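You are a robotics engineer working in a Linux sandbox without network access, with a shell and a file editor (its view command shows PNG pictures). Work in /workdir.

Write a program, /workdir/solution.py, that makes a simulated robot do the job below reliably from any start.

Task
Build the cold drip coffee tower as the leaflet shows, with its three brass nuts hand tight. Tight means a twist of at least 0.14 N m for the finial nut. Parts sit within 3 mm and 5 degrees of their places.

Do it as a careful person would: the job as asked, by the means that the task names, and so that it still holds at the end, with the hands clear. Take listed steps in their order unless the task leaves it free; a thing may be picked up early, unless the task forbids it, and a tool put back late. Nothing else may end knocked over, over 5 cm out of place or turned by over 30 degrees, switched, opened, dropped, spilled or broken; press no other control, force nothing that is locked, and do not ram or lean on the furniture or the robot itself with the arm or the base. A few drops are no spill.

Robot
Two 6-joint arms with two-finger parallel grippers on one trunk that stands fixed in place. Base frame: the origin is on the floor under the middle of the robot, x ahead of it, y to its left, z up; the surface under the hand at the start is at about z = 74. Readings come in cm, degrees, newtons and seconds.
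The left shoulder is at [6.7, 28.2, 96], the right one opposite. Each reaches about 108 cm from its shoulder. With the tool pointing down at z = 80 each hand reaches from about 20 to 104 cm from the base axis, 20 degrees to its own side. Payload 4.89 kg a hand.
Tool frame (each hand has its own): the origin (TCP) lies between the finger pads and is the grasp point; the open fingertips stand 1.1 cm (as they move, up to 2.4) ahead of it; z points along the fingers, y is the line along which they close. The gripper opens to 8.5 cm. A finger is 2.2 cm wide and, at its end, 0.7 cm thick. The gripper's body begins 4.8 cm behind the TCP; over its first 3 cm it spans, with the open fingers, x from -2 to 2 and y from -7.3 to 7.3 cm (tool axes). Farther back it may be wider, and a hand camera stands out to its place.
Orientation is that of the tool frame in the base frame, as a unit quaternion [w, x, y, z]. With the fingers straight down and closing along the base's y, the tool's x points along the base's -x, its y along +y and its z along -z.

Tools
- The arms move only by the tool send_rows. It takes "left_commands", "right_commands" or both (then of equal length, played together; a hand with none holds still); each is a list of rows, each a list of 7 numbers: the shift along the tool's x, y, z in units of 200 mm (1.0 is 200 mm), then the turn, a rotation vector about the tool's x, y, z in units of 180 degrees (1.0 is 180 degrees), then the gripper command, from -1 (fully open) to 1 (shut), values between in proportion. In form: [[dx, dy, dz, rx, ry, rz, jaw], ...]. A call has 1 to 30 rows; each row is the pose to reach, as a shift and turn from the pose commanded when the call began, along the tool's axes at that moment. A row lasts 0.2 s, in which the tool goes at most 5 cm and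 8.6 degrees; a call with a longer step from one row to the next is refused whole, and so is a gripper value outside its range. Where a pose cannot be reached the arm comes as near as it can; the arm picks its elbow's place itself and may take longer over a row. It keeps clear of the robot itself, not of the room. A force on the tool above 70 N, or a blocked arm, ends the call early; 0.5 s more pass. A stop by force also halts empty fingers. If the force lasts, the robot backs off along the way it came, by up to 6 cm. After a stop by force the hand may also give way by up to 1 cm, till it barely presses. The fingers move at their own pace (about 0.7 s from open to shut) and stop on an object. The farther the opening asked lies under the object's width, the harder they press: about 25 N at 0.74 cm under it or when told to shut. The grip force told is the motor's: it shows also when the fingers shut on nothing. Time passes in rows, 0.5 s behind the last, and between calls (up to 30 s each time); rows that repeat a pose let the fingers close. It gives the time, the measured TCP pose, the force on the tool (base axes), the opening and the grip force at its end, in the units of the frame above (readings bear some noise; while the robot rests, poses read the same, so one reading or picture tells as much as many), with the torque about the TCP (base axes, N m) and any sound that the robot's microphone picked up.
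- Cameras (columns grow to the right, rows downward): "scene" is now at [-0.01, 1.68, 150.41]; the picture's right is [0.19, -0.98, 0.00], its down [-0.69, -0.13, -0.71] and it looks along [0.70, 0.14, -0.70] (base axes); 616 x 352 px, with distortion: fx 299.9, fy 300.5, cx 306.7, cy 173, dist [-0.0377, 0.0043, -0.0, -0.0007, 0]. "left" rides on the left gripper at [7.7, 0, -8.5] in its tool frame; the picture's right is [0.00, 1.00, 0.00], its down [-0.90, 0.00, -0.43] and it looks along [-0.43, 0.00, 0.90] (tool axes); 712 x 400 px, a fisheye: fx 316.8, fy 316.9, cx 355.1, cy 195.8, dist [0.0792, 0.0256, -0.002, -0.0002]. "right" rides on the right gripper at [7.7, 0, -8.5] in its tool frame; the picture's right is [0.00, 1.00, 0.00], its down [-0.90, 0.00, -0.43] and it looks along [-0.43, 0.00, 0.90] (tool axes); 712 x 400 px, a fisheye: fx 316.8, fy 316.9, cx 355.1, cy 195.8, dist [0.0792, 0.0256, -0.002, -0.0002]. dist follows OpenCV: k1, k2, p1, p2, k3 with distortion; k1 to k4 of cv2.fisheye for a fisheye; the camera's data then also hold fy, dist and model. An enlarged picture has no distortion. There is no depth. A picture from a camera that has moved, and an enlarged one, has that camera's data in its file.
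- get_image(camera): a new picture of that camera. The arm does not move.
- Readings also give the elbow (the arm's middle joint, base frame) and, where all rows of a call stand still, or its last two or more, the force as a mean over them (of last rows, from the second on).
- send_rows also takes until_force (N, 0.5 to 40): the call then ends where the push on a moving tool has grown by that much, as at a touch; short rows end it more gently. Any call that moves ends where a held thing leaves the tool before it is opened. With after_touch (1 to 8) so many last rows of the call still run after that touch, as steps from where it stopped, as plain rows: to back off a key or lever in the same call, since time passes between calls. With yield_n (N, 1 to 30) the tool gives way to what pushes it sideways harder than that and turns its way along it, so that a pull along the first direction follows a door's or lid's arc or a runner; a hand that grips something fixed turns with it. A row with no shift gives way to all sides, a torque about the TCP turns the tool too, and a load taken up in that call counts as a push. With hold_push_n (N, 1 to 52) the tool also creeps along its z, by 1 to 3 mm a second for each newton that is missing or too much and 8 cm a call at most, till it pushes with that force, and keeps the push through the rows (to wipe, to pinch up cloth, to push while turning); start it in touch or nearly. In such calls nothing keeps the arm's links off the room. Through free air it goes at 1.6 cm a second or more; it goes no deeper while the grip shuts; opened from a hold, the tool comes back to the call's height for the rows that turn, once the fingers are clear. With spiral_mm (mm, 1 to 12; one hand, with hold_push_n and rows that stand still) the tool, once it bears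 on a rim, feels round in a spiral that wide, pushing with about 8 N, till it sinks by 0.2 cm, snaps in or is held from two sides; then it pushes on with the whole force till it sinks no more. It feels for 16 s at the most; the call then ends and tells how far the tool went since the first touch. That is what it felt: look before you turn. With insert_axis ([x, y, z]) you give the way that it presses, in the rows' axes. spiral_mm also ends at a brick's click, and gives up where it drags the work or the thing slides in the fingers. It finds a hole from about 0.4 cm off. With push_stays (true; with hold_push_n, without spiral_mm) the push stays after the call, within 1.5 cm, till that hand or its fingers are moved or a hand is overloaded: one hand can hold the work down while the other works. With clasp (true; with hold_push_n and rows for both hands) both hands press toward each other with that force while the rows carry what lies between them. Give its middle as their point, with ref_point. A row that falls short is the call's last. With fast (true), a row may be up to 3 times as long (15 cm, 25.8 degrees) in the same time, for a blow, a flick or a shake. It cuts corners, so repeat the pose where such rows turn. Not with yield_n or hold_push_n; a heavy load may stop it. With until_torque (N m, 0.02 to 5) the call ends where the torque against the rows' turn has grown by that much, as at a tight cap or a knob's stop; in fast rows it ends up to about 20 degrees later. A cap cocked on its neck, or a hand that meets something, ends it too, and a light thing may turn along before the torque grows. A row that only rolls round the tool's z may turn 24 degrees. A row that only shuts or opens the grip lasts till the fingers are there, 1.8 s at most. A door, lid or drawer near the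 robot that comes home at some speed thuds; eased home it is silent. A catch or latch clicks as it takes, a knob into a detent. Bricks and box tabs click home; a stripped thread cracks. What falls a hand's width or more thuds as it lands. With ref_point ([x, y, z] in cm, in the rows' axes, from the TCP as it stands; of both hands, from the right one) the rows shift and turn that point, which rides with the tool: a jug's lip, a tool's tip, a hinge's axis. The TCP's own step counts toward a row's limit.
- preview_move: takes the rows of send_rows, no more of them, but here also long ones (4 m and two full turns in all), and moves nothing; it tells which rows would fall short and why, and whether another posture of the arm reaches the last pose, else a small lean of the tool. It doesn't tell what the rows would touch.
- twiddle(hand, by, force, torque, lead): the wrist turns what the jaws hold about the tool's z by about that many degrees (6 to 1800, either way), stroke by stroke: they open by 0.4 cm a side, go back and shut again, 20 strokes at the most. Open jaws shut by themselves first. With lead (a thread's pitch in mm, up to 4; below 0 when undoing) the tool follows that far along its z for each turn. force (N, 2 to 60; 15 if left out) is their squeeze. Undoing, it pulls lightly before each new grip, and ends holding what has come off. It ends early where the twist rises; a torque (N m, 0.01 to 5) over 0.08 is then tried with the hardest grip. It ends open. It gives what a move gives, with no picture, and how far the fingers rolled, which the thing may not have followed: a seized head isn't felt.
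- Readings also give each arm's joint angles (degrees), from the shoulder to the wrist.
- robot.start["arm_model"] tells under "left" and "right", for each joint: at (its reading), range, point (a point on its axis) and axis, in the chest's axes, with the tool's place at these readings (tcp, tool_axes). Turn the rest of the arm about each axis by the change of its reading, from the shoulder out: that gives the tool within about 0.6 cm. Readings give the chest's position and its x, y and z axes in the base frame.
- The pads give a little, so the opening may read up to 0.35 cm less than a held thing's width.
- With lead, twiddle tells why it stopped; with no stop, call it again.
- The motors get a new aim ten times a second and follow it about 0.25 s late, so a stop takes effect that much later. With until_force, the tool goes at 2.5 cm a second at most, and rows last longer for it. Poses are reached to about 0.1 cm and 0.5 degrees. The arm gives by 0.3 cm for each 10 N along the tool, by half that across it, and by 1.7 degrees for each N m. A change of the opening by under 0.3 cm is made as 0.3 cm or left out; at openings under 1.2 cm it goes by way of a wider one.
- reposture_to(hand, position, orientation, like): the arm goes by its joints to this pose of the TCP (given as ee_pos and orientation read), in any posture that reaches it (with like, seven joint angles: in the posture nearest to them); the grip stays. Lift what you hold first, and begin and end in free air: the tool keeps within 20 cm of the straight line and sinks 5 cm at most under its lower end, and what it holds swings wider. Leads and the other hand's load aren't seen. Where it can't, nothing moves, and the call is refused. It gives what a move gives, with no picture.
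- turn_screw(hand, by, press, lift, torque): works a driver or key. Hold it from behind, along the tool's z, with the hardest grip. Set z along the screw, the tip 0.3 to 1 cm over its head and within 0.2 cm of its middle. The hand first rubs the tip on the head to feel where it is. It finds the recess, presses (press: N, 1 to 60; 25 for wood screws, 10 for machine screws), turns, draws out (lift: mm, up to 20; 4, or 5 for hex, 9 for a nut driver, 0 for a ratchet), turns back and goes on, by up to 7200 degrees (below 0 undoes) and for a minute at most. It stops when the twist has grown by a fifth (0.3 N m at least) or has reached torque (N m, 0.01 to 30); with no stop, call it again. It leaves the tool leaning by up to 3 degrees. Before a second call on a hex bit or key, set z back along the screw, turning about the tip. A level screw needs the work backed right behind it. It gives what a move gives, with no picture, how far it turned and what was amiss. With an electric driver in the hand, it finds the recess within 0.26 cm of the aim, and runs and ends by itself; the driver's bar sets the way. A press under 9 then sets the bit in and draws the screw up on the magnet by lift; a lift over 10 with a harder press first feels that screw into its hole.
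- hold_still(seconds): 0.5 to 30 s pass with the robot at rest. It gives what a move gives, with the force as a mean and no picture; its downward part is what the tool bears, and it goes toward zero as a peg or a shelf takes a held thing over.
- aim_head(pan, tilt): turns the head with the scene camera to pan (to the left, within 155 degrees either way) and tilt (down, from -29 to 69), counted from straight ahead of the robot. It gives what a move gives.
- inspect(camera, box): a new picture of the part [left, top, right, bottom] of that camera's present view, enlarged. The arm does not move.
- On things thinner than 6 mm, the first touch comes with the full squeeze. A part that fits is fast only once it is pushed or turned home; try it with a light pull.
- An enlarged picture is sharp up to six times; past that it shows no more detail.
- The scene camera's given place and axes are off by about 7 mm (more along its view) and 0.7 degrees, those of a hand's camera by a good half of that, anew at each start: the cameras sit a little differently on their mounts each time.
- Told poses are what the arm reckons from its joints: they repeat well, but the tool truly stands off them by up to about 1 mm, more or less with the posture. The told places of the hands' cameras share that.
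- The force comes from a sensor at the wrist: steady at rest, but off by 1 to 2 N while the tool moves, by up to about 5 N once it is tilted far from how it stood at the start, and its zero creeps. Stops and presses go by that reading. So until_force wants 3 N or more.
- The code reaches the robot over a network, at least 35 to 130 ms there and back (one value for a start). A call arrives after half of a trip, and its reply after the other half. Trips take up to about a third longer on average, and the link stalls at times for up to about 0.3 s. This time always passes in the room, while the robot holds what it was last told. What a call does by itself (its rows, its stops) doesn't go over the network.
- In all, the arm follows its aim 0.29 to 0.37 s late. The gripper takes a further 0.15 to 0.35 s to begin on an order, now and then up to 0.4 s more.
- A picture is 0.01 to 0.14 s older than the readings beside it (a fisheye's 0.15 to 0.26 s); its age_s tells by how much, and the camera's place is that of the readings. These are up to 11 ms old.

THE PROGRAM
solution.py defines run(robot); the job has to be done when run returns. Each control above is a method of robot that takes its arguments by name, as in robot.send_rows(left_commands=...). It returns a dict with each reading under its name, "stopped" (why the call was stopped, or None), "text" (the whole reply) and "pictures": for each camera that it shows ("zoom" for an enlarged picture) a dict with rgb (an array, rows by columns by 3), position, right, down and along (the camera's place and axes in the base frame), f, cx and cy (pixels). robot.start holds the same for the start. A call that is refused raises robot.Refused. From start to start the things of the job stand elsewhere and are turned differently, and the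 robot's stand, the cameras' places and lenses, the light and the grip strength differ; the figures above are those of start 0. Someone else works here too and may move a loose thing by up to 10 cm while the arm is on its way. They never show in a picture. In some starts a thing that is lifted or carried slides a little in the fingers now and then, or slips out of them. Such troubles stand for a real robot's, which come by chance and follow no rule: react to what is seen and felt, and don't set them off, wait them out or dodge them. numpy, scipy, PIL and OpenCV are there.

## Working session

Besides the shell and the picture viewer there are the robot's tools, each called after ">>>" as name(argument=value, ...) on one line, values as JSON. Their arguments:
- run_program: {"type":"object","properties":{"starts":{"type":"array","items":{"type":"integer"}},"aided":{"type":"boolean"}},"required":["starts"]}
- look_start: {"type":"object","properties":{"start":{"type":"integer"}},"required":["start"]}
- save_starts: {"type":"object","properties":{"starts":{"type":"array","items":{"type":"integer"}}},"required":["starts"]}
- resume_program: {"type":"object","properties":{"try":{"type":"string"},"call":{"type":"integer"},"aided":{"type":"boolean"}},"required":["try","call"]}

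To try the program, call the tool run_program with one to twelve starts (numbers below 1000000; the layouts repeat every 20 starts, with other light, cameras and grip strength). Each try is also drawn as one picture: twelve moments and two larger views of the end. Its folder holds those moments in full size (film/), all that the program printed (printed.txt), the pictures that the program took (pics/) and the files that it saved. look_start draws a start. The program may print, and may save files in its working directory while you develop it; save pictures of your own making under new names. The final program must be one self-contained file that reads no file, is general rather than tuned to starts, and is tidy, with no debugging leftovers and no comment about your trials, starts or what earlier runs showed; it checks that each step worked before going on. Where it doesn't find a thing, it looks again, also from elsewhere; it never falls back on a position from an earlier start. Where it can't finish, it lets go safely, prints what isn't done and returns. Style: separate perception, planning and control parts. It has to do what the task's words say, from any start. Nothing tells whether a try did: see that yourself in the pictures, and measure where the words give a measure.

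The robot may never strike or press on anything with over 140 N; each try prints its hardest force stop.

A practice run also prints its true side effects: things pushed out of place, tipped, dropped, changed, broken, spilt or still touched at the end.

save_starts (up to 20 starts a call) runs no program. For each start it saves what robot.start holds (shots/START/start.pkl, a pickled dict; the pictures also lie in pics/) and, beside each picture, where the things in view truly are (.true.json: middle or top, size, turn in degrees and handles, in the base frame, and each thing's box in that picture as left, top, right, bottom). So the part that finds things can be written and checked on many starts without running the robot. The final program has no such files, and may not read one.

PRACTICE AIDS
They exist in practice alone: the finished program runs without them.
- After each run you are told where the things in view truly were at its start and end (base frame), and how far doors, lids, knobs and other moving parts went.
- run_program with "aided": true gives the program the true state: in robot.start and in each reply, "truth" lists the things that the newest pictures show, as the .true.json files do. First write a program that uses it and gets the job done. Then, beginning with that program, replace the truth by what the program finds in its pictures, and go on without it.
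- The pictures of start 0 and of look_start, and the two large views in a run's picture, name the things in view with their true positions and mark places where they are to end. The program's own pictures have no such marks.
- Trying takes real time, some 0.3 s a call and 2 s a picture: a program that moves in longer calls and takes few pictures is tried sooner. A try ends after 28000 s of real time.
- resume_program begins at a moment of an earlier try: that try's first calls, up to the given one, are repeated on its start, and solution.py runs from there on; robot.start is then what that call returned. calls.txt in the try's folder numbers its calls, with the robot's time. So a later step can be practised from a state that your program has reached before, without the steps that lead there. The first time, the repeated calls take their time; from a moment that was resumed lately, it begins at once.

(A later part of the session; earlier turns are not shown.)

>>> run_program(starts=[0,1,2,3,4,5,6,7,8,9], aided=true)

```text
start 0: the program ran to its end; ended at 42 s after 24 calls; force stops 0; side effects: none; picture: runs/012_start0/film.png
truly, at the start (base frame, cm): tower foot middle [82.9, 18.0, 75.7], turned -90.0 degrees; long column middle [78.9, -16.2, 82.2], turned -84.0 degrees; studded column middle [72.9, -16.8, 81.2], turned -84.0 degrees; long column middle [79.5, -21.3, 82.2], turned -84.0 degrees; studded column middle [73.5, -22.0, 81.2], turned -84.0 degrees; long column middle [80.0, -26.5, 82.2], turned -84.0 degrees; studded column middle [74.1, -27.2, 81.2], turned -84.0 degrees; tower shelf middle [76.3, 39.6, 76.0], turned -36.0 degrees; tower shelf middle [103.2, 22.3, 74.6], turned 10.0 degrees; carafe middle [67.8, 61.6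, 78.0], turned -3.0 degrees; carafe funnel middle [84.6, 61.2, 75.0], turned 121.0 degrees; filter holder middle [97.9, 51.0, 75.5], turned -128.0 degrees; filter disc middle [84.5, 3.5, 75.1], turned -53.0 degrees; amber grounds barrel middle [89.1, -27.5, 76.9], turned 75.0 degrees; drip spreader middle [63.5, -21.7, 74.8], turned -142.0 degrees; drip valve middle [72.6, -0.5, 75.7], turned 97.0 degrees
truly, at the end (base frame, cm): tower foot middle [82.9, 18.0, 75.7], turned -90.0 degrees; long column middle [78.9, -16.2, 82.2], turned -84.0 degrees; studded column middle [72.9, -16.8, 81.2], turned -84.0 degrees; long column middle [79.5, -21.3, 82.2], turned -84.0 degrees; studded column middle [73.5, -22.0, 81.2], turned -84.0 degrees; long column middle [80.0, -26.5, 82.2], turned -84.0 degrees; studded column middle [74.1, -27.2, 81.2], turned -84.0 degrees; tower shelf middle [76.3, 39.6, 76.0], turned -36.0 degrees; tower shelf middle [103.2, 22.3, 74.6], turned 10.0 degrees; carafe middle [67.8, 61.6, 78.0], turned -3.0 degrees; carafe funnel middle [84.6, 61.2, 75.0], turned 121.0 degrees; filter holder middle [97.9, 51.0, 75.5], turned -128.0 degrees; filter disc middle [84.5, 3.5, 75.1], turned -53.0 degrees; amber grounds barrel middle [89.1, -27.5, 76.9], turned 75.0 degrees; drip spreader middle [63.5, -21.7, 74.8], turned -142.0 degrees; drip valve middle [72.6, -0.5, 75.7], turned 97.0 degrees

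start 1: the program ran to its end; ended at 43 s after 24 calls; force stops 0; side effects: none; picture: runs/012_start1/film.png
truly, at the start (base frame, cm): tower foot middle [80.5, 7.8, 75.7], turned 5.0 degrees; long column middle [88.1, -27.9, 82.2], turned -74.0 degrees; studded column middle [82.4, -29.6, 81.2], turned -74.0 degrees; long column middle [89.6, -32.9, 82.2], turned -74.0 degrees; studded column middle [83.8, -34.6, 81.2], turned -74.0 degrees; long column middle [91.1, -37.9, 82.2], turned -74.0 degrees; studded column middle [85.3, -39.6, 81.2], turned -74.0 degrees; tower shelf middle [73.8, 28.0, 76.0], turned 86.0 degrees; tower shelf middle [93.2, 26.2, 76.0], turned -93.0 degrees; carafe middle [86.5, 52.5, 78.0], turned 9.0 degrees; carafe funnel middle [77.0, 47.4, 75.0], turned -25.0 degrees; filter holder middle [88.7, 40.2, 75.5], turned 80.0 degrees; filter disc middle [65.8, 9.0, 75.1], turned -90.0 degrees; amber grounds barrel middle [86.7, -14.8, 76.9], turned 121.0 degrees; drip spreader middle [68.7, -38.2, 74.8], turned -71.0 degrees; drip valve middle [69.1, -10.6, 75.7], turned -46.0 degrees
truly, at the end (base frame, cm): tower foot middle [80.5, 7.8, 75.7], turned 5.0 degrees; long column middle [88.1, -27.9, 82.2], turned -74.0 degrees; studded column middle [82.4, -29.6, 81.2], turned -74.0 degrees; long column middle [89.6, -32.9, 82.2], turned -74.0 degrees; studded column middle [83.8, -34.6, 81.2], turned -74.0 degrees; long column middle [91.1, -37.9, 82.2], turned -74.0 degrees; studded column middle [85.3, -39.6, 81.2], turned -74.0 degrees; tower shelf middle [73.8, 28.0, 76.0], turned 86.0 degrees; tower shelf middle [93.2, 26.2, 76.0], turned -93.0 degrees; carafe middle [86.5, 52.5, 78.0], turned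 9.0 degrees; carafe funnel middle [77.0, 47.4, 75.0], turned -25.0 degrees; filter holder middle [88.7, 40.2, 75.5], turned 80.0 degrees; filter disc middle [65.8, 9.0, 75.1], turned -90.0 degrees; amber grounds barrel middle [86.7, -14.8, 76.9], turned 121.0 degrees; drip spreader middle [68.7, -38.2, 74.8], turned -71.0 degrees; drip valve middle [69.1, -10.6, 75.7], turned -46.0 degrees

start 2: the program ran to its end; ended at 43 s after 24 calls; force stops 0; side effects: none; picture: runs/012_start2/film.png
truly, at the start (base frame, cm): tower foot middle [80.5, 8.4, 75.7], turned -80.0 degrees; long column middle [90.4, -26.6, 82.2], turned -59.0 degrees; studded column middle [85.3, -29.8, 81.2], turned -59.0 degrees; long column middle [93.1, -31.1, 82.2], turned -59.0 degrees; studded column middle [88.0, -34.2, 81.2], turned -59.0 degrees; long column middle [95.8, -35.5, 82.2], turned -59.0 degrees; studded column middle [90.7, -38.6, 81.2], turned -59.0 degrees; tower shelf middle [75.2, 29.6, 76.0], turned -91.0 degrees; tower shelf middle [92.3, 28.6, 76.0], turned -109.0 degrees; carafe middle [98.1, 43.3, 78.0], turned -86.0 degrees; carafe funnel middle [83.9, 48.1, 75.0], turned 169.0 degrees; filter holder middle [66.1, 47.8, 75.5], turned -121.0 degrees; filter disc middle [74.0, -10.8, 75.1], turned -87.0 degrees; amber grounds barrel middle [86.8, -6.9, 76.9], turned -107.0 degrees; drip spreader middle [63.7, -13.8, 74.8], turned -24.0 degrees; drip valve middle [66.3, -5.0, 75.7], turned -44.0 degrees
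truly, at the end (base frame, cm): tower foot middle [80.5, 8.4, 75.7], turned -80.0 degrees; long column middle [90.4, -26.6, 82.2], turned -59.0 degrees; studded column middle [85.3, -29.8, 81.2], turned -59.0 degrees; long column middle [93.1, -31.1, 82.2], turned -59.0 degrees; studded column middle [88.0, -34.2, 81.2], turned -59.0 degrees; long column middle [95.8, -35.5, 82.2], turned -59.0 degrees; studded column middle [90.7, -38.6, 81.2], turned -59.0 degrees; tower shelf middle [75.2, 29.6, 76.0], turned -91.0 degrees; tower shelf middle [92.3, 28.6, 76.0], turned -109.0 degrees; carafe middle [98.1, 43.3, 78.0], turned -86.0 degrees; carafe funnel middle [83.9, 48.1, 75.0], turned 169.0 degrees; filter holder middle [66.1, 47.8, 75.5], turned -121.0 degrees; filter disc middle [74.0, -10.8, 75.1], turned -87.0 degrees; amber grounds barrel middle [86.8, -6.9, 76.9], turned -107.0 degrees; drip spreader middle [63.7, -13.8, 74.8], turned -24.0 degrees; drip valve middle [66.3, -5.0, 75.7], turned -44.0 degrees

start 3: the program ran to its end; ended at 42 s after 24 calls; force stops 0; side effects: none; picture: runs/012_start3/film.png
truly, at the start (base frame, cm): tower foot middle [82.5, 0.0, 75.7], turned -78.0 degrees; long column middle [79.7, -21.5, 82.2], turned -87.0 degrees; studded column middle [73.7, -21.8, 81.2], turned -87.0 degrees; long column middle [80.0, -26.7, 82.2], turned -87.0 degrees; studded column middle [74.0, -27.0, 81.2], turned -87.0 degrees; long column middle [80.3, -31.9, 82.2], turned -87.0 degrees; studded column middle [74.3, -32.2, 81.2], turned -87.0 degrees; tower shelf middle [69.6, 24.9, 76.0], turned -92.0 degrees; tower shelf middle [96.0, 28.4, 75.9], turned 97.0 degrees; carafe middle [86.7, 48.2,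 78.0], turned 21.0 degrees; carafe funnel middle [75.2, 41.2, 75.0], turned -117.0 degrees; filter holder middle [65.5, 44.2, 75.5], turned 96.0 degrees; filter disc middle [64.2, 8.9, 75.1], turned -95.0 degrees; amber grounds barrel middle [78.8, -49.5, 76.9], turned 171.0 degrees; drip spreader middle [64.6, -30.0, 74.8], turned -113.0 degrees; drip valve middle [67.7, -13.1, 75.7], turned -156.0 degrees
truly, at the end (base frame, cm): tower foot middle [82.5, 0.0, 75.7], turned -78.0 degrees; long column middle [79.7, -21.5, 82.2], turned -87.0 degrees; studded column middle [73.7, -21.8, 81.2], turned -87.0 degrees; long column middle [80.0, -26.7, 82.2], turned -87.0 degrees; studded column middle [74.0, -27.0, 81.2], turned -87.0 degrees; long column middle [80.3, -31.9, 82.2], turned -87.0 degrees; studded column middle [74.3, -32.2, 81.2], turned -87.0 degrees; tower shelf middle [69.6, 24.9, 76.0], turned -92.0 degrees; tower shelf middle [96.0, 28.4, 75.9], turned 97.0 degrees; carafe middle [86.7, 48.2, 78.0], turned 21.0 degrees; carafe funnel middle [75.2, 41.2, 75.0], turned -117.0 degrees; filter holder middle [65.5, 44.2, 75.5], turned 96.0 degrees; filter disc middle [64.2, 8.9, 75.1], turned -95.0 degrees; amber grounds barrel middle [78.8, -49.5, 76.9], turned 171.0 degrees; drip spreader middle [64.6, -30.0, 74.8], turned -113.0 degrees; drip valve middle [67.7, -13.1, 75.7], turned -156.0 degrees

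start 4: the program ran to its end; ended at 44 s after 24 calls; force stops 0; side effects: none; picture: runs/012_start4/film.png
truly, at the start (base frame, cm): tower foot middle [80.5, 22.9, 75.7], turned -107.0 degrees; long column middle [81.5, -7.2, 82.2], turned -84.0 degrees; studded column middle [75.5, -7.9, 81.2], turned -84.0 degrees; long column middle [82.1, -12.4, 82.2], turned -84.0 degrees; studded column middle [76.1, -13.0, 81.2], turned -84.0 degrees; long column middle [82.7, -17.5, 82.2], turned -84.0 degrees; studded column middle [76.7, -18.2, 81.2], turned -84.0 degrees; tower shelf middle [73.9, 45.5, 76.0], turned -88.0 degrees; tower shelf middle [91.9, 46.0, 76.0], turned -5.0 degrees; carafe middle [87.3, 64.4, 78.0], turned -9.0 degrees; carafe funnel middle [68.1, 69.3, 75.0], turned 62.0 degrees; filter holder middle [67.1, 57.9, 75.5], turned -91.0 degrees; filter disc middle [65.7, -22.1, 75.1], turned -8.0 degrees; amber grounds barrel middle [97.6, 23.4, 76.9], turned -15.0 degrees; drip spreader middle [64.2, -8.3, 74.8], turned -95.0 degrees; drip valve middle [63.8, 30.6, 75.7], turned -110.0 degrees
truly, at the end (base frame, cm): tower foot middle [80.5, 22.9, 75.7], turned -107.0 degrees; long column middle [81.5, -7.2, 82.2], turned -84.0 degrees; studded column middle [75.5, -7.9, 81.2], turned -84.0 degrees; long column middle [82.1, -12.4, 82.2], turned -84.0 degrees; studded column middle [76.1, -13.0, 81.2], turned -84.0 degrees; long column middle [82.7, -17.5, 82.2], turned -84.0 degrees; studded column middle [76.7, -18.2, 81.2], turned -84.0 degrees; tower shelf middle [73.9, 45.5, 76.0], turned -88.0 degrees; tower shelf middle [91.9, 46.0, 76.0], turned -5.0 degrees; carafe middle [87.3, 64.4, 78.0], turned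 -9.0 degrees; carafe funnel middle [68.1, 69.3, 75.0], turned 62.0 degrees; filter holder middle [67.1, 57.9, 75.5], turned -91.0 degrees; filter disc middle [65.7, -22.1, 75.1], turned -8.0 degrees; amber grounds barrel middle [97.6, 23.4, 76.9], turned -15.0 degrees; drip spreader middle [64.2, -8.3, 74.8], turned -95.0 degrees; drip valve middle [63.8, 30.6, 75.7], turned -110.0 degrees

start 5: the program ran to its end; ended at 42 s after 24 calls; force stops 0; side effects: none; picture: runs/012_start5/film.png
truly, at the start (base frame, cm): tower foot middle [85.5, 10.2, 75.7], turned -1.0 degrees; long column middle [81.8, -20.6, 82.2], turned -103.0 degrees; studded column middle [75.9, -19.2, 81.2], turned -103.0 degrees; long column middle [80.6, -25.6, 82.2], turned -103.0 degrees; studded column middle [74.7, -24.3, 81.2], turned -103.0 degrees; long column middle [79.4, -30.7, 82.2], turned -103.0 degrees; studded column middle [73.5, -29.3, 81.2], turned -103.0 degrees; tower shelf middle [75.6, 38.8, 76.0], turned -3.0 degrees; tower shelf middle [93.8, 37.5, 75.9], turned 178.0 degrees; carafe middle [79.7, 52.9, 78.0], turned 66.0 degrees; carafe funnel middle [61.8, 46.4, 75.0], turned 7.0 degrees; filter holder middle [60.9, 35.7, 75.5], turned 7.0 degrees; filter disc middle [70.3, 27.6, 75.1], turned 85.0 degrees; amber grounds barrel middle [92.7, -15.3, 76.9], turned -158.0 degrees; drip spreader middle [66.2, -23.5, 74.8], turned 0.0 degrees; drip valve middle [69.8, -2.4, 75.7], turned 180.0 degrees
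truly, at the end (base frame, cm): tower foot middle [85.5, 10.2, 75.7], turned -1.0 degrees; long column middle [81.8, -20.6, 82.2], turned -103.0 degrees; studded column middle [75.9, -19.2, 81.2], turned -103.0 degrees; long column middle [80.6, -25.6, 82.2], turned -103.0 degrees; studded column middle [74.7, -24.3, 81.2], turned -103.0 degrees; long column middle [79.4, -30.7, 82.2], turned -103.0 degrees; studded column middle [73.5, -29.3, 81.2], turned -103.0 degrees; tower shelf middle [75.6, 38.8, 76.0], turned -3.0 degrees; tower shelf middle [93.8, 37.5, 75.9], turned 178.0 degrees; carafe middle [79.7, 52.9, 78.0], turned 66.0 degrees; carafe funnel middle [61.8, 46.4, 75.0], turned 7.0 degrees; filter holder middle [60.9, 35.7, 75.5], turned 7.0 degrees; filter disc middle [70.3, 27.6, 75.1], turned 85.0 degrees; amber grounds barrel middle [92.7, -15.3, 76.9], turned -158.0 degrees; drip spreader middle [66.2, -23.5, 74.8], turned 0.0 degrees; drip valve middle [69.8, -2.4, 75.7], turned 180.0 degrees

start 6: the program ran to its end; ended at 42 s after 24 calls; force stops 0; side effects: none; picture: runs/012_start6/film.png
truly, at the start (base frame, cm): tower foot middle [88.7, 5.2, 75.7], turned -94.0 degrees; long column middle [84.8, -13.5, 82.2], turned -51.0 degrees; studded column middle [80.1, -17.3, 81.2], turned -51.0 degrees; long column middle [88.0, -17.6, 82.2], turned -51.0 degrees; studded column middle [83.3, -21.3, 81.2], turned -51.0 degrees; long column middle [91.2, -21.6, 82.2], turned -51.0 degrees; studded column middle [86.6, -25.4, 81.2], turned -51.0 degrees; tower shelf middle [68.0, 31.8, 76.0], turned -172.0 degrees; tower shelf middle [94.3, 32.7, 76.0], turned 63.0 degrees; carafe middle [90.3, 55.0, 78.0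], turned -10.0 degrees; carafe funnel middle [80.5, 43.9, 75.0], turned -102.0 degrees; filter holder middle [68.4, 51.0, 75.5], turned -72.0 degrees; filter disc middle [99.8, -8.7, 75.1], turned -84.0 degrees; amber grounds barrel middle [67.7, -37.4, 76.9], turned 165.0 degrees; drip spreader middle [77.3, -34.8, 74.8], turned -159.0 degrees; drip valve middle [73.8, 7.4, 75.7], turned -155.0 degrees
truly, at the end (base frame, cm): tower foot middle [88.7, 5.2, 75.7], turned -94.0 degrees; long column middle [84.8, -13.5, 82.2], turned -51.0 degrees; studded column middle [80.1, -17.3, 81.2], turned -51.0 degrees; long column middle [88.0, -17.6, 82.2], turned -51.0 degrees; studded column middle [83.3, -21.3, 81.2], turned -51.0 degrees; long column middle [91.2, -21.6, 82.2], turned -51.0 degrees; studded column middle [86.6, -25.4, 81.2], turned -51.0 degrees; tower shelf middle [68.0, 31.8, 76.0], turned -172.0 degrees; tower shelf middle [94.3, 32.7, 76.0], turned 63.0 degrees; carafe middle [90.3, 55.0, 78.0], turned -10.0 degrees; carafe funnel middle [80.5, 43.9, 75.0], turned -102.0 degrees; filter holder middle [68.4, 51.0, 75.5], turned -72.0 degrees; filter disc middle [99.8, -8.7, 75.1], turned -84.0 degrees; amber grounds barrel middle [67.7, -37.4, 76.9], turned 165.0 degrees; drip spreader middle [77.3, -34.8, 74.8], turned -159.0 degrees; drip valve middle [73.8, 7.4, 75.7], turned -155.0 degrees

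start 7: the program ran to its end; ended at 41 s after 24 calls; force stops 0; side effects: none; picture: runs/012_start7/film.png
truly, at the start (base frame, cm): tower foot middle [83.5, 16.5, 75.7], turned -89.0 degrees; long column middle [82.5, -13.1, 82.2], turned -82.0 degrees; studded column middle [76.6, -13.9, 81.2], turned -82.0 degrees; long column middle [83.2, -18.3, 82.2], turned -82.0 degrees; studded column middle [77.3, -19.1, 81.2], turned -82.0 degrees; long column middle [83.9, -23.4, 82.2], turned -82.0 degrees; studded column middle [78.0, -24.2, 81.2], turned -82.0 degrees; tower shelf middle [72.4, 43.4, 76.0], turned -85.0 degrees; tower shelf middle [93.5, 39.5, 76.0], turned 72.0 degrees; carafe middle [99.6, 58.5, 78.0], turned 7.0 degrees; carafe funnel middle [86.5, 54.1, 75.0], turned 77.0 degrees; filter holder middle [67.6, 57.0, 75.5], turned -79.0 degrees; filter disc middle [69.0, -17.3, 75.1], turned -14.0 degrees; amber grounds barrel middle [70.0, -1.3, 76.9], turned 55.0 degrees; drip spreader middle [93.0, -23.9, 74.8], turned -21.0 degrees; drip valve middle [100.6, 3.2, 75.7], turned 35.0 degrees
truly, at the end (base frame, cm): tower foot middle [83.5, 16.5, 75.7], turned -89.0 degrees; long column middle [82.5, -13.1, 82.2], turned -82.0 degrees; studded column middle [76.6, -13.9, 81.2], turned -82.0 degrees; long column middle [83.2, -18.3, 82.2], turned -82.0 degrees; studded column middle [77.3, -19.1, 81.2], turned -82.0 degrees; long column middle [83.9, -23.4, 82.2], turned -82.0 degrees; studded column middle [78.0, -24.2, 81.2], turned -82.0 degrees; tower shelf middle [72.4, 43.4, 76.0], turned -85.0 degrees; tower shelf middle [93.5, 39.5, 76.0], turned 72.0 degrees; carafe middle [99.6, 58.5, 78.0], turned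 7.0 degrees; carafe funnel middle [86.5, 54.1, 75.0], turned 77.0 degrees; filter holder middle [67.6, 57.0, 75.5], turned -79.0 degrees; filter disc middle [69.0, -17.3, 75.1], turned -14.0 degrees; amber grounds barrel middle [70.0, -1.3, 76.9], turned 55.0 degrees; drip spreader middle [93.0, -23.9, 74.8], turned -21.0 degrees; drip valve middle [100.6, 3.2, 75.7], turned 35.0 degrees

start 8: the program ran to its end; ended at 44 s after 24 calls; force stops 0; side effects: none; picture: runs/012_start8/film.png
truly, at the start (base frame, cm): tower foot middle [87.7, 3.8, 75.7], turned -90.0 degrees; long column middle [85.6, -27.2, 82.2], turned -87.0 degrees; studded column middle [79.6, -27.5, 81.2], turned -87.0 degrees; long column middle [85.9, -32.4, 82.2], turned -87.0 degrees; studded column middle [79.9, -32.7, 81.2], turned -87.0 degrees; long column middle [86.2, -37.5, 82.2], turned -87.0 degrees; studded column middle [80.3, -37.9, 81.2], turned -87.0 degrees; tower shelf middle [67.0, 31.6, 75.5], turned -97.0 degrees; tower shelf middle [85.2, 24.0, 76.0], turned -160.0 degrees; carafe middle [90.4, 41.2, 78.0], turned 25.0 degrees; carafe funnel middle [79.4, 39.5, 75.0], turned 145.0 degrees; filter holder middle [63.7, 46.0, 75.5], turned 104.0 degrees; filter disc middle [65.9, 3.6, 75.1], turned -168.0 degrees; amber grounds barrel middle [73.3, -45.4, 76.9], turned -82.0 degrees; drip spreader middle [104.9, -8.0, 74.8], turned 1.0 degrees; drip valve middle [68.5, -32.1, 75.7], turned 109.0 degrees
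truly, at the end (base frame, cm): tower foot middle [87.7, 3.8, 75.7], turned -90.0 degrees; long column middle [85.6, -27.2, 82.2], turned -87.0 degrees; studded column middle [79.6, -27.5, 81.2], turned -87.0 degrees; long column middle [85.9, -32.4, 82.2], turned -87.0 degrees; studded column middle [79.9, -32.7, 81.2], turned -87.0 degrees; long column middle [86.2, -37.5, 82.2], turned -87.0 degrees; studded column middle [80.3, -37.9, 81.2], turned -87.0 degrees; tower shelf middle [67.0, 31.6, 75.5], turned -97.0 degrees; tower shelf middle [85.2, 24.0, 76.0], turned -160.0 degrees; carafe middle [90.4, 41.2, 78.0], turned 25.0 degrees; carafe funnel middle [79.4, 39.5, 75.0], turned 145.0 degrees; filter holder middle [63.7, 46.0, 75.5], turned 104.0 degrees; filter disc middle [65.9, 3.6, 75.1], turned -168.0 degrees; amber grounds barrel middle [73.3, -45.4, 76.9], turned -82.0 degrees; drip spreader middle [104.9, -8.0, 74.8], turned 1.0 degrees; drip valve middle [68.5, -32.1, 75.7], turned 109.0 degrees

start 9: the program ran to its end; ended at 42 s after 24 calls; force stops 0; side effects: none; picture: runs/012_start9/film.png
truly, at the start (base frame, cm): tower foot middle [86.7, 18.9, 75.7], turned -88.0 degrees; long column middle [83.7, -13.6, 82.2], turned -82.0 degrees; studded column middle [77.7, -14.4, 81.2], turned -82.0 degrees; long column middle [84.3, -18.8, 82.2], turned -82.0 degrees; studded column middle [78.4, -19.6, 81.2], turned -82.0 degrees; long column middle [85.0, -23.9, 82.2], turned -82.0 degrees; studded column middle [79.1, -24.7, 81.2], turned -82.0 degrees; tower shelf middle [69.3, 38.4, 76.0], turned 170.0 degrees; tower shelf middle [87.9, 38.9, 76.0], turned -90.0 degrees; carafe middle [85.3, 56.9, 78.0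], turned -32.0 degrees; carafe funnel middle [95.4, 51.8, 75.0], turned -76.0 degrees; filter holder middle [70.0, 57.3, 75.5], turned -178.0 degrees; filter disc middle [68.8, 7.0, 75.1], turned 171.0 degrees; amber grounds barrel middle [94.7, -5.8, 76.9], turned 56.0 degrees; drip spreader middle [65.2, -25.3, 74.8], turned -1.0 degrees; drip valve middle [81.1, -3.3, 75.7], turned 180.0 degrees
truly, at the end (base frame, cm): tower foot middle [86.7, 18.9, 75.7], turned -88.0 degrees; long column middle [83.7, -13.6, 82.2], turned -82.0 degrees; studded column middle [77.7, -14.4, 81.2], turned -82.0 degrees; long column middle [84.3, -18.8, 82.2], turned -82.0 degrees; studded column middle [78.4, -19.6, 81.2], turned -82.0 degrees; long column middle [85.0, -23.9, 82.2], turned -82.0 degrees; studded column middle [79.1, -24.7, 81.2], turned -82.0 degrees; tower shelf middle [69.3, 38.4, 76.0], turned 170.0 degrees; tower shelf middle [87.9, 38.9, 76.0], turned -90.0 degrees; carafe middle [85.3, 56.9, 78.0], turned -32.0 degrees; carafe funnel middle [95.4, 51.8, 75.0], turned -76.0 degrees; filter holder middle [70.0, 57.3, 75.5], turned -178.0 degrees; filter disc middle [68.8, 7.0, 75.1], turned 171.0 degrees; amber grounds barrel middle [94.7, -5.8, 76.9], turned 56.0 degrees; drip spreader middle [65.2, -25.3, 74.8], turned -1.0 degrees; drip valve middle [81.1, -3.3, 75.7], turned 180.0 degrees
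```

```bash
ls -la --time-style=full-iso /workdir/runs/012*/log.pkl
```

```text
-rw-r--r-- 1 agent agent 9147603 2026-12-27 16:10:01.141580396 +0000 /workdir/runs/012_start0/log.pkl
-rw-r--r-- 1 agent agent 9147603 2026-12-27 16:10:45.961582538 +0000 /workdir/runs/012_start1/log.pkl
-rw-r--r-- 1 agent agent 9147603 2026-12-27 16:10:29.397581746 +0000 /workdir/runs/012_start2/log.pkl
-rw-r--r-- 1 agent agent 9147603 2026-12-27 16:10:01.221580399 +0000 /workdir/runs/012_start3/log.pkl
-rw-r--r-- 1 agent agent 9147603 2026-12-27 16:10:25.605581565 +0000 /workdir/runs/012_start4/log.pkl
-rw-r--r-- 1 agent agent 9147603 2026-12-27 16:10:29.417581747 +0000 /workdir/runs/012_start5/log.pkl
-rw-r--r-- 1 agent agent 9147603 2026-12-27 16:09:58.597580274 +0000 /workdir/runs/012_start6/log.pkl
-rw-r--r-- 1 agent agent 9147603 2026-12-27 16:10:00.714064807 +0000 /workdir/runs/012_start7/log.pkl
-rw-r--r-- 1 agent agent 9147603 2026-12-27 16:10:29.229581738 +0000 /workdir/runs/012_start8/log.pkl
-rw-r--r-- 1 agent agent 9147603 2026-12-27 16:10:47.797582626 +0000 /workdir/runs/012_start9/log.pkl
```

>>> run_program(starts=[10,11,12,13,14,15,16,17,18,19], aided=true)

```text
start 10: the program ran to its end; ended at 43 s after 24 calls; force stops 0; side effects: none; picture: runs/013_start10/film.png
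truly, at the start (base frame, cm): tower foot middle [100.1, 3.3, 75.7], turned 64.0 degrees; long column middle [87.1, -32.3, 82.2], turned -109.0 degrees; studded column middle [81.4, -30.4, 81.2], turned -109.0 degrees; long column middle [85.4, -37.2, 82.2], turned -109.0 degrees; studded column middle [79.7, -35.3, 81.2], turned -109.0 degrees; long column middle [83.7, -42.2, 82.2], turned -109.0 degrees; studded column middle [78.1, -40.2, 81.2], turned -109.0 degrees; tower shelf middle [69.8, 20.8, 76.0], turned -180.0 degrees; tower shelf middle [91.0, 23.0, 76.0], turned -90.0 degrees; carafe middle [88.2, 36.6, 78.0], turned -25.0 degrees; carafe funnel middle [71.4, 40.4, 75.0], turned -100.0 degrees; filter holder middle [86.3, 50.1, 75.5], turned 65.0 degrees; filter disc middle [66.3, -41.5, 75.1], turned -98.0 degrees; amber grounds barrel middle [110.8, -18.3, 76.9], turned -120.0 degrees; drip spreader middle [70.8, -13.2, 74.8], turned -53.0 degrees; drip valve middle [91.3, -20.6, 75.7], turned 88.0 degrees
truly, at the end (base frame, cm): tower foot middle [100.1, 3.3, 75.7], turned 64.0 degrees; long column middle [87.1, -32.3, 82.2], turned -109.0 degrees; studded column middle [81.4, -30.4, 81.2], turned -109.0 degrees; long column middle [85.4, -37.2, 82.2], turned -109.0 degrees; studded column middle [79.7, -35.3, 81.2], turned -109.0 degrees; long column middle [83.7, -42.2, 82.2], turned -109.0 degrees; studded column middle [78.1, -40.2, 81.2], turned -109.0 degrees; tower shelf middle [69.8, 20.8, 76.0], turned -180.0 degrees; tower shelf middle [91.0, 23.0, 76.0], turned -90.0 degrees; carafe middle [88.2, 36.6, 78.0], turned -25.0 degrees; carafe funnel middle [71.4, 40.4, 75.0], turned -100.0 degrees; filter holder middle [86.3, 50.1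, 75.5], turned 65.0 degrees; filter disc middle [66.3, -41.5, 75.1], turned -98.0 degrees; amber grounds barrel middle [110.8, -18.3, 76.9], turned -120.0 degrees; drip spreader middle [70.8, -13.2, 74.8], turned -53.0 degrees; drip valve middle [91.3, -20.6, 75.7], turned 88.0 degrees

start 11: the program ran to its end; ended at 43 s after 24 calls; force stops 0; side effects: none; picture: runs/013_start11/film.png
truly, at the start (base frame, cm): tower foot middle [77.2, 13.3, 75.7], turned 157.0 degrees; long column middle [84.5, -17.7, 82.2], turned -76.0 degrees; studded column middle [78.7, -19.1, 81.2], turned -76.0 degrees; long column middle [85.8, -22.7, 82.2], turned -76.0 degrees; studded column middle [79.9, -24.2, 81.2], turned -76.0 degrees; long column middle [87.0, -27.8, 82.2], turned -76.0 degrees; studded column middle [81.1, -29.2, 81.2], turned -76.0 degrees; tower shelf middle [73.3, 33.5, 76.0], turned 14.0 degrees; tower shelf middle [94.7, 33.0, 76.0], turned -86.0 degrees; carafe middle [85.8, 52.5, 78.0], turned 169.0 degrees; carafe funnel middle [64.3, 48.2, 75.0], turned -87.0 degrees; filter holder middle [73.0, 49.2, 75.5], turned -147.0 degrees; filter disc middle [92.6, 9.0, 75.1], turned 0.0 degrees; amber grounds barrel middle [99.7, -19.1, 76.9], turned 36.0 degrees; drip spreader middle [66.7, -25.7, 74.8], turned 161.0 degrees; drip valve middle [64.0, -8.3, 75.7], turned -129.0 degrees
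truly, at the end (base frame, cm): tower foot middle [77.2, 13.3, 75.7], turned 157.0 degrees; long column middle [84.5, -17.7, 82.2], turned -76.0 degrees; studded column middle [78.7, -19.1, 81.2], turned -76.0 degrees; long column middle [85.8, -22.7, 82.2], turned -76.0 degrees; studded column middle [79.9, -24.2, 81.2], turned -76.0 degrees; long column middle [87.0, -27.8, 82.2], turned -76.0 degrees; studded column middle [81.1, -29.2, 81.2], turned -76.0 degrees; tower shelf middle [73.3, 33.5, 76.0], turned 14.0 degrees; tower shelf middle [94.7, 33.0, 76.0], turned -86.0 degrees; carafe middle [85.8, 52.5, 78.0], turned 169.0 degrees; carafe funnel middle [64.3, 48.2, 75.0], turned -87.0 degrees; filter holder middle [73.0, 49.2, 75.5], turned -147.0 degrees; filter disc middle [92.6, 9.0, 75.1], turned 0.0 degrees; amber grounds barrel middle [99.7, -19.1, 76.9], turned 36.0 degrees; drip spreader middle [66.7, -25.7, 74.8], turned 161.0 degrees; drip valve middle [64.0, -8.3, 75.7], turned -129.0 degrees

start 12: the program ran to its end; ended at 44 s after 24 calls; force stops 0; side effects: none; picture: runs/013_start12/film.png
truly, at the start (base frame, cm): tower foot middle [82.4, 10.7, 75.7], turned 93.0 degrees; long column middle [91.4, -19.1, 82.2], turned -71.0 degrees; studded column middle [85.7, -21.1, 81.2], turned -71.0 degrees; long column middle [93.0, -24.1, 82.2], turned -71.0 degrees; studded column middle [87.3, -26.0, 81.2], turned -71.0 degrees; long column middle [94.7, -29.0, 82.2], turned -71.0 degrees; studded column middle [89.0, -30.9, 81.2], turned -71.0 degrees; tower shelf middle [68.0, 33.6, 76.0], turned -20.0 degrees; tower shelf middle [88.2, 33.6, 76.0], turned 92.0 degrees; carafe middle [83.3, 47.5, 78.0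], turned -166.0 degrees; carafe funnel middle [79.7, 61.3, 75.0], turned -129.0 degrees; filter holder middle [68.4, 57.6, 75.5], turned -60.0 degrees; filter disc middle [94.2, -8.8, 75.1], turned -135.0 degrees; amber grounds barrel middle [67.7, 8.0, 76.9], turned -60.0 degrees; drip spreader middle [65.9, -21.3, 74.8], turned -77.0 degrees; drip valve middle [70.3, -7.9, 75.7], turned 128.0 degrees
truly, at the end (base frame, cm): tower foot middle [82.4, 10.7, 75.7], turned 93.0 degrees; long column middle [91.4, -19.1, 82.2], turned -71.0 degrees; studded column middle [85.7, -21.1, 81.2], turned -71.0 degrees; long column middle [93.0, -24.1, 82.2], turned -71.0 degrees; studded column middle [87.3, -26.0, 81.2], turned -71.0 degrees; long column middle [94.7, -29.0, 82.2], turned -71.0 degrees; studded column middle [89.0, -30.9, 81.2], turned -71.0 degrees; tower shelf middle [68.0, 33.6, 76.0], turned -20.0 degrees; tower shelf middle [88.2, 33.6, 76.0], turned 92.0 degrees; carafe middle [83.3, 47.5, 78.0], turned -166.0 degrees; carafe funnel middle [79.7, 61.3, 75.0], turned -129.0 degrees; filter holder middle [68.4, 57.6, 75.5], turned -60.0 degrees; filter disc middle [94.2, -8.8, 75.1], turned -135.0 degrees; amber grounds barrel middle [67.7, 8.0, 76.9], turned -60.0 degrees; drip spreader middle [65.9, -21.3, 74.8], turned -77.0 degrees; drip valve middle [70.3, -7.9, 75.7], turned 128.0 degrees

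start 13: the program ran to its end; ended at 42 s after 24 calls; force stops 0; side effects: none; picture: runs/013_start13/film.png
truly, at the start (base frame, cm): tower foot middle [79.0, 24.2, 75.7], turned 101.0 degrees; long column middle [84.8, -3.6, 82.2], turned -82.0 degrees; studded column middle [78.8, -4.5, 81.2], turned -82.0 degrees; long column middle [85.5, -8.8, 82.2], turned -82.0 degrees; studded column middle [79.6, -9.6, 81.2], turned -82.0 degrees; long column middle [86.3, -13.9, 82.2], turned -82.0 degrees; studded column middle [80.3, -14.8, 81.2], turned -82.0 degrees; tower shelf middle [74.8, 43.1, 76.0], turned -83.0 degrees; tower shelf middle [92.6, 43.5, 76.0], turned -85.0 degrees; carafe middle [89.2, 62.0, 78.0], turned -75.0 degrees; carafe funnel middle [79.3, 57.1, 75.0], turned -17.0 degrees; filter holder middle [69.0, 62.7, 75.5], turned -178.0 degrees; filter disc middle [65.2, 29.8, 75.1], turned -151.0 degrees; amber grounds barrel middle [99.3, -9.7, 76.9], turned 167.0 degrees; drip spreader middle [76.9, -24.4, 74.8], turned 132.0 degrees; drip valve middle [104.9, 8.7, 75.7], turned 103.0 degrees
truly, at the end (base frame, cm): tower foot middle [79.0, 24.2, 75.7], turned 101.0 degrees; long column middle [84.8, -3.6, 82.2], turned -82.0 degrees; studded column middle [78.8, -4.5, 81.2], turned -82.0 degrees; long column middle [85.5, -8.8, 82.2], turned -82.0 degrees; studded column middle [79.6, -9.6, 81.2], turned -82.0 degrees; long column middle [86.3, -13.9, 82.2], turned -82.0 degrees; studded column middle [80.3, -14.8, 81.2], turned -82.0 degrees; tower shelf middle [74.8, 43.1, 76.0], turned -83.0 degrees; tower shelf middle [92.6, 43.5, 76.0], turned -85.0 degrees; carafe middle [89.2, 62.0, 78.0],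 turned -75.0 degrees; carafe funnel middle [79.3, 57.1, 75.0], turned -17.0 degrees; filter holder middle [69.0, 62.7, 75.5], turned -178.0 degrees; filter disc middle [65.2, 29.8, 75.1], turned -151.0 degrees; amber grounds barrel middle [99.3, -9.7, 76.9], turned 167.0 degrees; drip spreader middle [76.9, -24.4, 74.8], turned 132.0 degrees; drip valve middle [104.9, 8.7, 75.7], turned 103.0 degrees

start 14: the program ran to its end; ended at 45 s after 24 calls; force stops 0; side effects: none; picture: runs/013_start14/film.png
truly, at the start (base frame, cm): tower foot middle [78.4, 20.0, 75.7], turned -91.0 degrees; long column middle [81.3, -9.4, 82.2], turned -72.0 degrees; studded column middle [75.6, -11.3, 81.2], turned -72.0 degrees; long column middle [82.9, -14.4, 82.2], turned -72.0 degrees; studded column middle [77.2, -16.3, 81.2], turned -72.0 degrees; long column middle [84.5, -19.3, 82.2], turned -72.0 degrees; studded column middle [78.8, -21.2, 81.2], turned -72.0 degrees; tower shelf middle [70.0, 37.0, 76.0], turned -90.0 degrees; tower shelf middle [87.8, 38.0, 76.0], turned -88.0 degrees; carafe middle [77.6, 53.8, 78.0], turned -94.0 degrees; carafe funnel middle [65.3, 51.8, 75.0], turned 117.0 degrees; filter holder middle [92.7, 53.2, 75.5], turned 127.0 degrees; filter disc middle [94.5, -17.9, 75.1], turned -9.0 degrees; amber grounds barrel middle [65.8, 5.9, 76.9], turned -40.0 degrees; drip spreader middle [90.4, -30.5, 74.8], turned 153.0 degrees; drip valve middle [95.9, 15.2, 75.7], turned -68.0 degrees
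truly, at the end (base frame, cm): tower foot middle [78.4, 20.0, 75.7], turned -91.0 degrees; long column middle [81.3, -9.4, 82.2], turned -72.0 degrees; studded column middle [75.6, -11.3, 81.2], turned -72.0 degrees; long column middle [82.9, -14.4, 82.2], turned -72.0 degrees; studded column middle [77.2, -16.3, 81.2], turned -72.0 degrees; long column middle [84.5, -19.3, 82.2], turned -72.0 degrees; studded column middle [78.8, -21.2, 81.2], turned -72.0 degrees; tower shelf middle [70.0, 37.0, 76.0], turned -90.0 degrees; tower shelf middle [87.8, 38.0, 76.0], turned -88.0 degrees; carafe middle [77.6, 53.8, 78.0], turned -94.0 degrees; carafe funnel middle [65.3, 51.8, 75.0], turned 117.0 degrees; filter holder middle [92.7, 53.2, 75.5], turned 127.0 degrees; filter disc middle [94.5, -17.9, 75.1], turned -9.0 degrees; amber grounds barrel middle [65.8, 5.9, 76.9], turned -40.0 degrees; drip spreader middle [90.4, -30.5, 74.8], turned 153.0 degrees; drip valve middle [95.9, 15.2, 75.7], turned -68.0 degrees

start 15: the program ran to its end; ended at 43 s after 24 calls; force stops 0; side effects: none; picture: runs/013_start15/film.png
truly, at the start (base frame, cm): tower foot middle [86.7, 20.0, 75.7], turned -90.0 degrees; long column middle [90.0, -14.8, 82.2], turned -88.0 degrees; studded column middle [84.0, -14.9, 81.2], turned -88.0 degrees; long column middle [90.2, -19.9, 82.2], turned -88.0 degrees; studded column middle [84.2, -20.1, 81.2], turned -88.0 degrees; long column middle [90.3, -25.1, 82.2], turned -88.0 degrees; studded column middle [84.3, -25.3, 81.2], turned -88.0 degrees; tower shelf middle [73.8, 39.4, 76.0], turned 81.0 degrees; tower shelf middle [97.5, 37.0, 76.0], turned -89.0 degrees; carafe middle [92.3, 52.1, 78.0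], turned -89.0 degrees; carafe funnel middle [89.2, 61.9, 75.0], turned 163.0 degrees; filter holder middle [70.7, 60.5, 75.5], turned -36.0 degrees; filter disc middle [73.4, -29.5, 75.1], turned -134.0 degrees; amber grounds barrel middle [103.6, -18.0, 76.9], turned -123.0 degrees; drip spreader middle [71.9, -15.7, 74.8], turned 114.0 degrees; drip valve middle [68.6, 8.2, 75.7], turned -143.0 degrees
truly, at the end (base frame, cm): tower foot middle [86.7, 20.0, 75.7], turned -90.0 degrees; long column middle [90.0, -14.8, 82.2], turned -88.0 degrees; studded column middle [84.0, -14.9, 81.2], turned -88.0 degrees; long column middle [90.2, -19.9, 82.2], turned -88.0 degrees; studded column middle [84.2, -20.1, 81.2], turned -88.0 degrees; long column middle [90.3, -25.1, 82.2], turned -88.0 degrees; studded column middle [84.3, -25.3, 81.2], turned -88.0 degrees; tower shelf middle [73.8, 39.4, 76.0], turned 81.0 degrees; tower shelf middle [97.5, 37.0, 76.0], turned -89.0 degrees; carafe middle [92.3, 52.1, 78.0], turned -89.0 degrees; carafe funnel middle [89.2, 61.9, 75.0], turned 163.0 degrees; filter holder middle [70.7, 60.5, 75.5], turned -36.0 degrees; filter disc middle [73.4, -29.5, 75.1], turned -134.0 degrees; amber grounds barrel middle [103.6, -18.0, 76.9], turned -123.0 degrees; drip spreader middle [71.9, -15.7, 74.8], turned 114.0 degrees; drip valve middle [68.6, 8.2, 75.7], turned -143.0 degrees

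start 16: the program ran to its end; ended at 43 s after 24 calls; force stops 0; side effects: none; picture: runs/013_start16/film.png
truly, at the start (base frame, cm): tower foot middle [78.2, 14.4, 75.7], turned -96.0 degrees; long column middle [85.3, -17.7, 82.2], turned -86.0 degrees; studded column middle [79.3, -18.1, 81.2], turned -86.0 degrees; long column middle [85.7, -22.9, 82.2], turned -86.0 degrees; studded column middle [79.7, -23.3, 81.2], turned -86.0 degrees; long column middle [86.0, -28.1, 82.2], turned -86.0 degrees; studded column middle [80.0, -28.5, 81.2], turned -86.0 degrees; tower shelf middle [70.0, 36.8, 76.0], turned 180.0 degrees; tower shelf middle [93.6, 34.3, 76.0], turned -81.0 degrees; carafe middle [87.6, 60.1, 78.0], turned -109.0 degrees; carafe funnel middle [91.1, 48.3, 75.0], turned -57.0 degrees; filter holder middle [74.2, 58.4, 75.5], turned 137.0 degrees; filter disc middle [64.5, 8.0, 75.1], turned -96.0 degrees; amber grounds barrel middle [68.9, -32.9, 76.9], turned 76.0 degrees; drip spreader middle [76.2, -9.1, 74.8], turned 158.0 degrees; drip valve middle [100.8, -16.5, 75.7], turned 87.0 degrees
truly, at the end (base frame, cm): tower foot middle [78.2, 14.4, 75.7], turned -96.0 degrees; long column middle [85.3, -17.7, 82.2], turned -86.0 degrees; studded column middle [79.3, -18.1, 81.2], turned -86.0 degrees; long column middle [85.7, -22.9, 82.2], turned -86.0 degrees; studded column middle [79.7, -23.3, 81.2], turned -86.0 degrees; long column middle [86.0, -28.1, 82.2], turned -86.0 degrees; studded column middle [80.0, -28.5, 81.2], turned -86.0 degrees; tower shelf middle [70.0, 36.8, 76.0], turned 180.0 degrees; tower shelf middle [93.6, 34.3, 76.0], turned -81.0 degrees; carafe middle [87.6, 60.1,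 78.0], turned -109.0 degrees; carafe funnel middle [91.1, 48.3, 75.0], turned -57.0 degrees; filter holder middle [74.2, 58.4, 75.5], turned 137.0 degrees; filter disc middle [64.5, 8.0, 75.1], turned -96.0 degrees; amber grounds barrel middle [68.9, -32.9, 76.9], turned 76.0 degrees; drip spreader middle [76.2, -9.1, 74.8], turned 158.0 degrees; drip valve middle [100.8, -16.5, 75.7], turned 87.0 degrees

start 17: the program ran to its end; ended at 42 s after 24 calls; force stops 0; side effects: none; picture: runs/013_start17/film.png
truly, at the start (base frame, cm): tower foot middle [82.6, 3.4, 75.7], turned -89.0 degrees; long column middle [87.2, -25.9, 82.2], turned -87.0 degrees; studded column middle [81.2, -26.1, 81.2], turned -87.0 degrees; long column middle [87.4, -31.1, 82.2], turned -87.0 degrees; studded column middle [81.4, -31.3, 81.2], turned -87.0 degrees; long column middle [87.7, -36.3, 82.2], turned -87.0 degrees; studded column middle [81.7, -36.5, 81.2], turned -87.0 degrees; tower shelf middle [68.1, 29.6, 75.7], turned 107.0 degrees; tower shelf middle [87.5, 23.7, 76.0], turned -94.0 degrees; carafe middle [94.7, 38.8, 78.0], turned 153.0 degrees; carafe funnel middle [82.8, 35.8, 75.0], turned -4.0 degrees; filter holder middle [71.7, 45.1, 75.5], turned -179.0 degrees; filter disc middle [82.7, -11.4, 75.1], turned -69.0 degrees; amber grounds barrel middle [104.7, -32.5, 76.9], turned -59.0 degrees; drip spreader middle [77.9, -45.9, 74.8], turned 67.0 degrees; drip valve middle [62.1, -12.6, 75.7], turned 101.0 degrees
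truly, at the end (base frame, cm): tower foot middle [82.6, 3.4, 75.7], turned -89.0 degrees; long column middle [87.2, -25.9, 82.2], turned -87.0 degrees; studded column middle [81.2, -26.1, 81.2], turned -87.0 degrees; long column middle [87.4, -31.1, 82.2], turned -87.0 degrees; studded column middle [81.4, -31.3, 81.2], turned -87.0 degrees; long column middle [87.7, -36.3, 82.2], turned -87.0 degrees; studded column middle [81.7, -36.5, 81.2], turned -87.0 degrees; tower shelf middle [68.1, 29.6, 75.7], turned 107.0 degrees; tower shelf middle [87.5, 23.7, 76.0], turned -94.0 degrees; carafe middle [94.7, 38.8, 78.0], turned 153.0 degrees; carafe funnel middle [82.8, 35.8, 75.0], turned -4.0 degrees; filter holder middle [71.7, 45.1, 75.5], turned -179.0 degrees; filter disc middle [82.7, -11.4, 75.1], turned -69.0 degrees; amber grounds barrel middle [104.7, -32.5, 76.9], turned -59.0 degrees; drip spreader middle [77.9, -45.9, 74.8], turned 67.0 degrees; drip valve middle [62.1, -12.6, 75.7], turned 101.0 degrees

start 18: the program ran to its end; ended at 41 s after 24 calls; force stops 0; side effects: none; picture: runs/013_start18/film.png
truly, at the start (base frame, cm): tower foot middle [81.9, 3.0, 75.7], turned -89.0 degrees; long column middle [80.8, -21.8, 82.2], turned -72.0 degrees; studded column middle [75.1, -23.6, 81.2], turned -72.0 degrees; long column middle [82.4, -26.7, 82.2], turned -72.0 degrees; studded column middle [76.7, -28.6, 81.2], turned -72.0 degrees; long column middle [84.0, -31.7, 82.2], turned -72.0 degrees; studded column middle [78.3, -33.5, 81.2], turned -72.0 degrees; tower shelf middle [70.3, 23.2, 76.0], turned -89.0 degrees; tower shelf middle [86.5, 19.4, 76.0], turned 178.0 degrees; carafe middle [88.9, 49.6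, 78.0], turned 114.0 degrees; carafe funnel middle [72.6, 45.9, 75.0], turned -57.0 degrees; filter holder middle [83.0, 35.1, 75.5], turned -68.0 degrees; filter disc middle [87.7, -12.1, 75.1], turned -31.0 degrees; amber grounds barrel middle [98.0, -4.8, 76.9], turned 110.0 degrees; drip spreader middle [96.7, -30.2, 74.8], turned 80.0 degrees; drip valve middle [67.4, -9.3, 75.7], turned -57.0 degrees
truly, at the end (base frame, cm): tower foot middle [81.9, 3.0, 75.7], turned -89.0 degrees; long column middle [80.8, -21.8, 82.2], turned -72.0 degrees; studded column middle [75.1, -23.6, 81.2], turned -72.0 degrees; long column middle [82.4, -26.7, 82.2], turned -72.0 degrees; studded column middle [76.7, -28.6, 81.2], turned -72.0 degrees; long column middle [84.0, -31.7, 82.2], turned -72.0 degrees; studded column middle [78.3, -33.5, 81.2], turned -72.0 degrees; tower shelf middle [70.3, 23.2, 76.0], turned -89.0 degrees; tower shelf middle [86.5, 19.4, 76.0], turned 178.0 degrees; carafe middle [88.9, 49.6, 78.0], turned 114.0 degrees; carafe funnel middle [72.6, 45.9, 75.0], turned -57.0 degrees; filter holder middle [83.0, 35.1, 75.5], turned -68.0 degrees; filter disc middle [87.7, -12.1, 75.1], turned -31.0 degrees; amber grounds barrel middle [98.0, -4.8, 76.9], turned 110.0 degrees; drip spreader middle [96.7, -30.2, 74.8], turned 80.0 degrees; drip valve middle [67.4, -9.3, 75.7], turned -57.0 degrees

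start 19: the program ran to its end; ended at 43 s after 24 calls; force stops 0; side effects: none; picture: runs/013_start19/film.png
truly, at the start (base frame, cm): tower foot middle [89.6, 9.8, 75.7], turned 6.0 degrees; long column middle [86.0, -18.8, 82.2], turned -90.0 degrees; studded column middle [80.0, -18.8, 81.2], turned -90.0 degrees; long column middle [86.0, -24.0, 82.2], turned -90.0 degrees; studded column middle [80.0, -24.0, 81.2], turned -90.0 degrees; long column middle [86.0, -29.2, 82.2], turned -90.0 degrees; studded column middle [80.0, -29.2, 81.2], turned -90.0 degrees; tower shelf middle [67.4, 29.8, 76.0], turned 100.0 degrees; tower shelf middle [90.8, 32.5, 76.0], turned 106.0 degrees; carafe middle [94.2, 49.8, 78.0], turned -33.0 degrees; carafe funnel middle [71.4, 55.1, 75.0], turned 1.0 degrees; filter holder middle [80.8, 57.0, 75.5], turned -62.0 degrees; filter disc middle [79.7, -9.2, 75.1], turned 133.0 degrees; amber grounds barrel middle [79.6, -37.8, 76.9], turned -145.0 degrees; drip spreader middle [66.2, -27.1, 74.8], turned 52.0 degrees; drip valve middle [95.1, -13.5, 75.7], turned 84.0 degrees
truly, at the end (base frame, cm): tower foot middle [89.6, 9.8, 75.7], turned 6.0 degrees; long column middle [86.0, -18.8, 82.2], turned -90.0 degrees; studded column middle [80.0, -18.8, 81.2], turned -90.0 degrees; long column middle [86.0, -24.0, 82.2], turned -90.0 degrees; studded column middle [80.0, -24.0, 81.2], turned -90.0 degrees; long column middle [86.0, -29.2, 82.2], turned -90.0 degrees; studded column middle [80.0, -29.2, 81.2], turned -90.0 degrees; tower shelf middle [67.4, 29.8, 76.0], turned 100.0 degrees; tower shelf middle [90.8, 32.5, 76.0], turned 106.0 degrees; carafe middle [94.2, 49.8, 78.0],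 turned -33.0 degrees; carafe funnel middle [71.4, 55.1, 75.0], turned 1.0 degrees; filter holder middle [80.8, 57.0, 75.5], turned -62.0 degrees; filter disc middle [79.7, -9.2, 75.1], turned 133.0 degrees; amber grounds barrel middle [79.6, -37.8, 76.9], turned -145.0 degrees; drip spreader middle [66.2, -27.1, 74.8], turned 52.0 degrees; drip valve middle [95.1, -13.5, 75.7], turned 84.0 degrees
```

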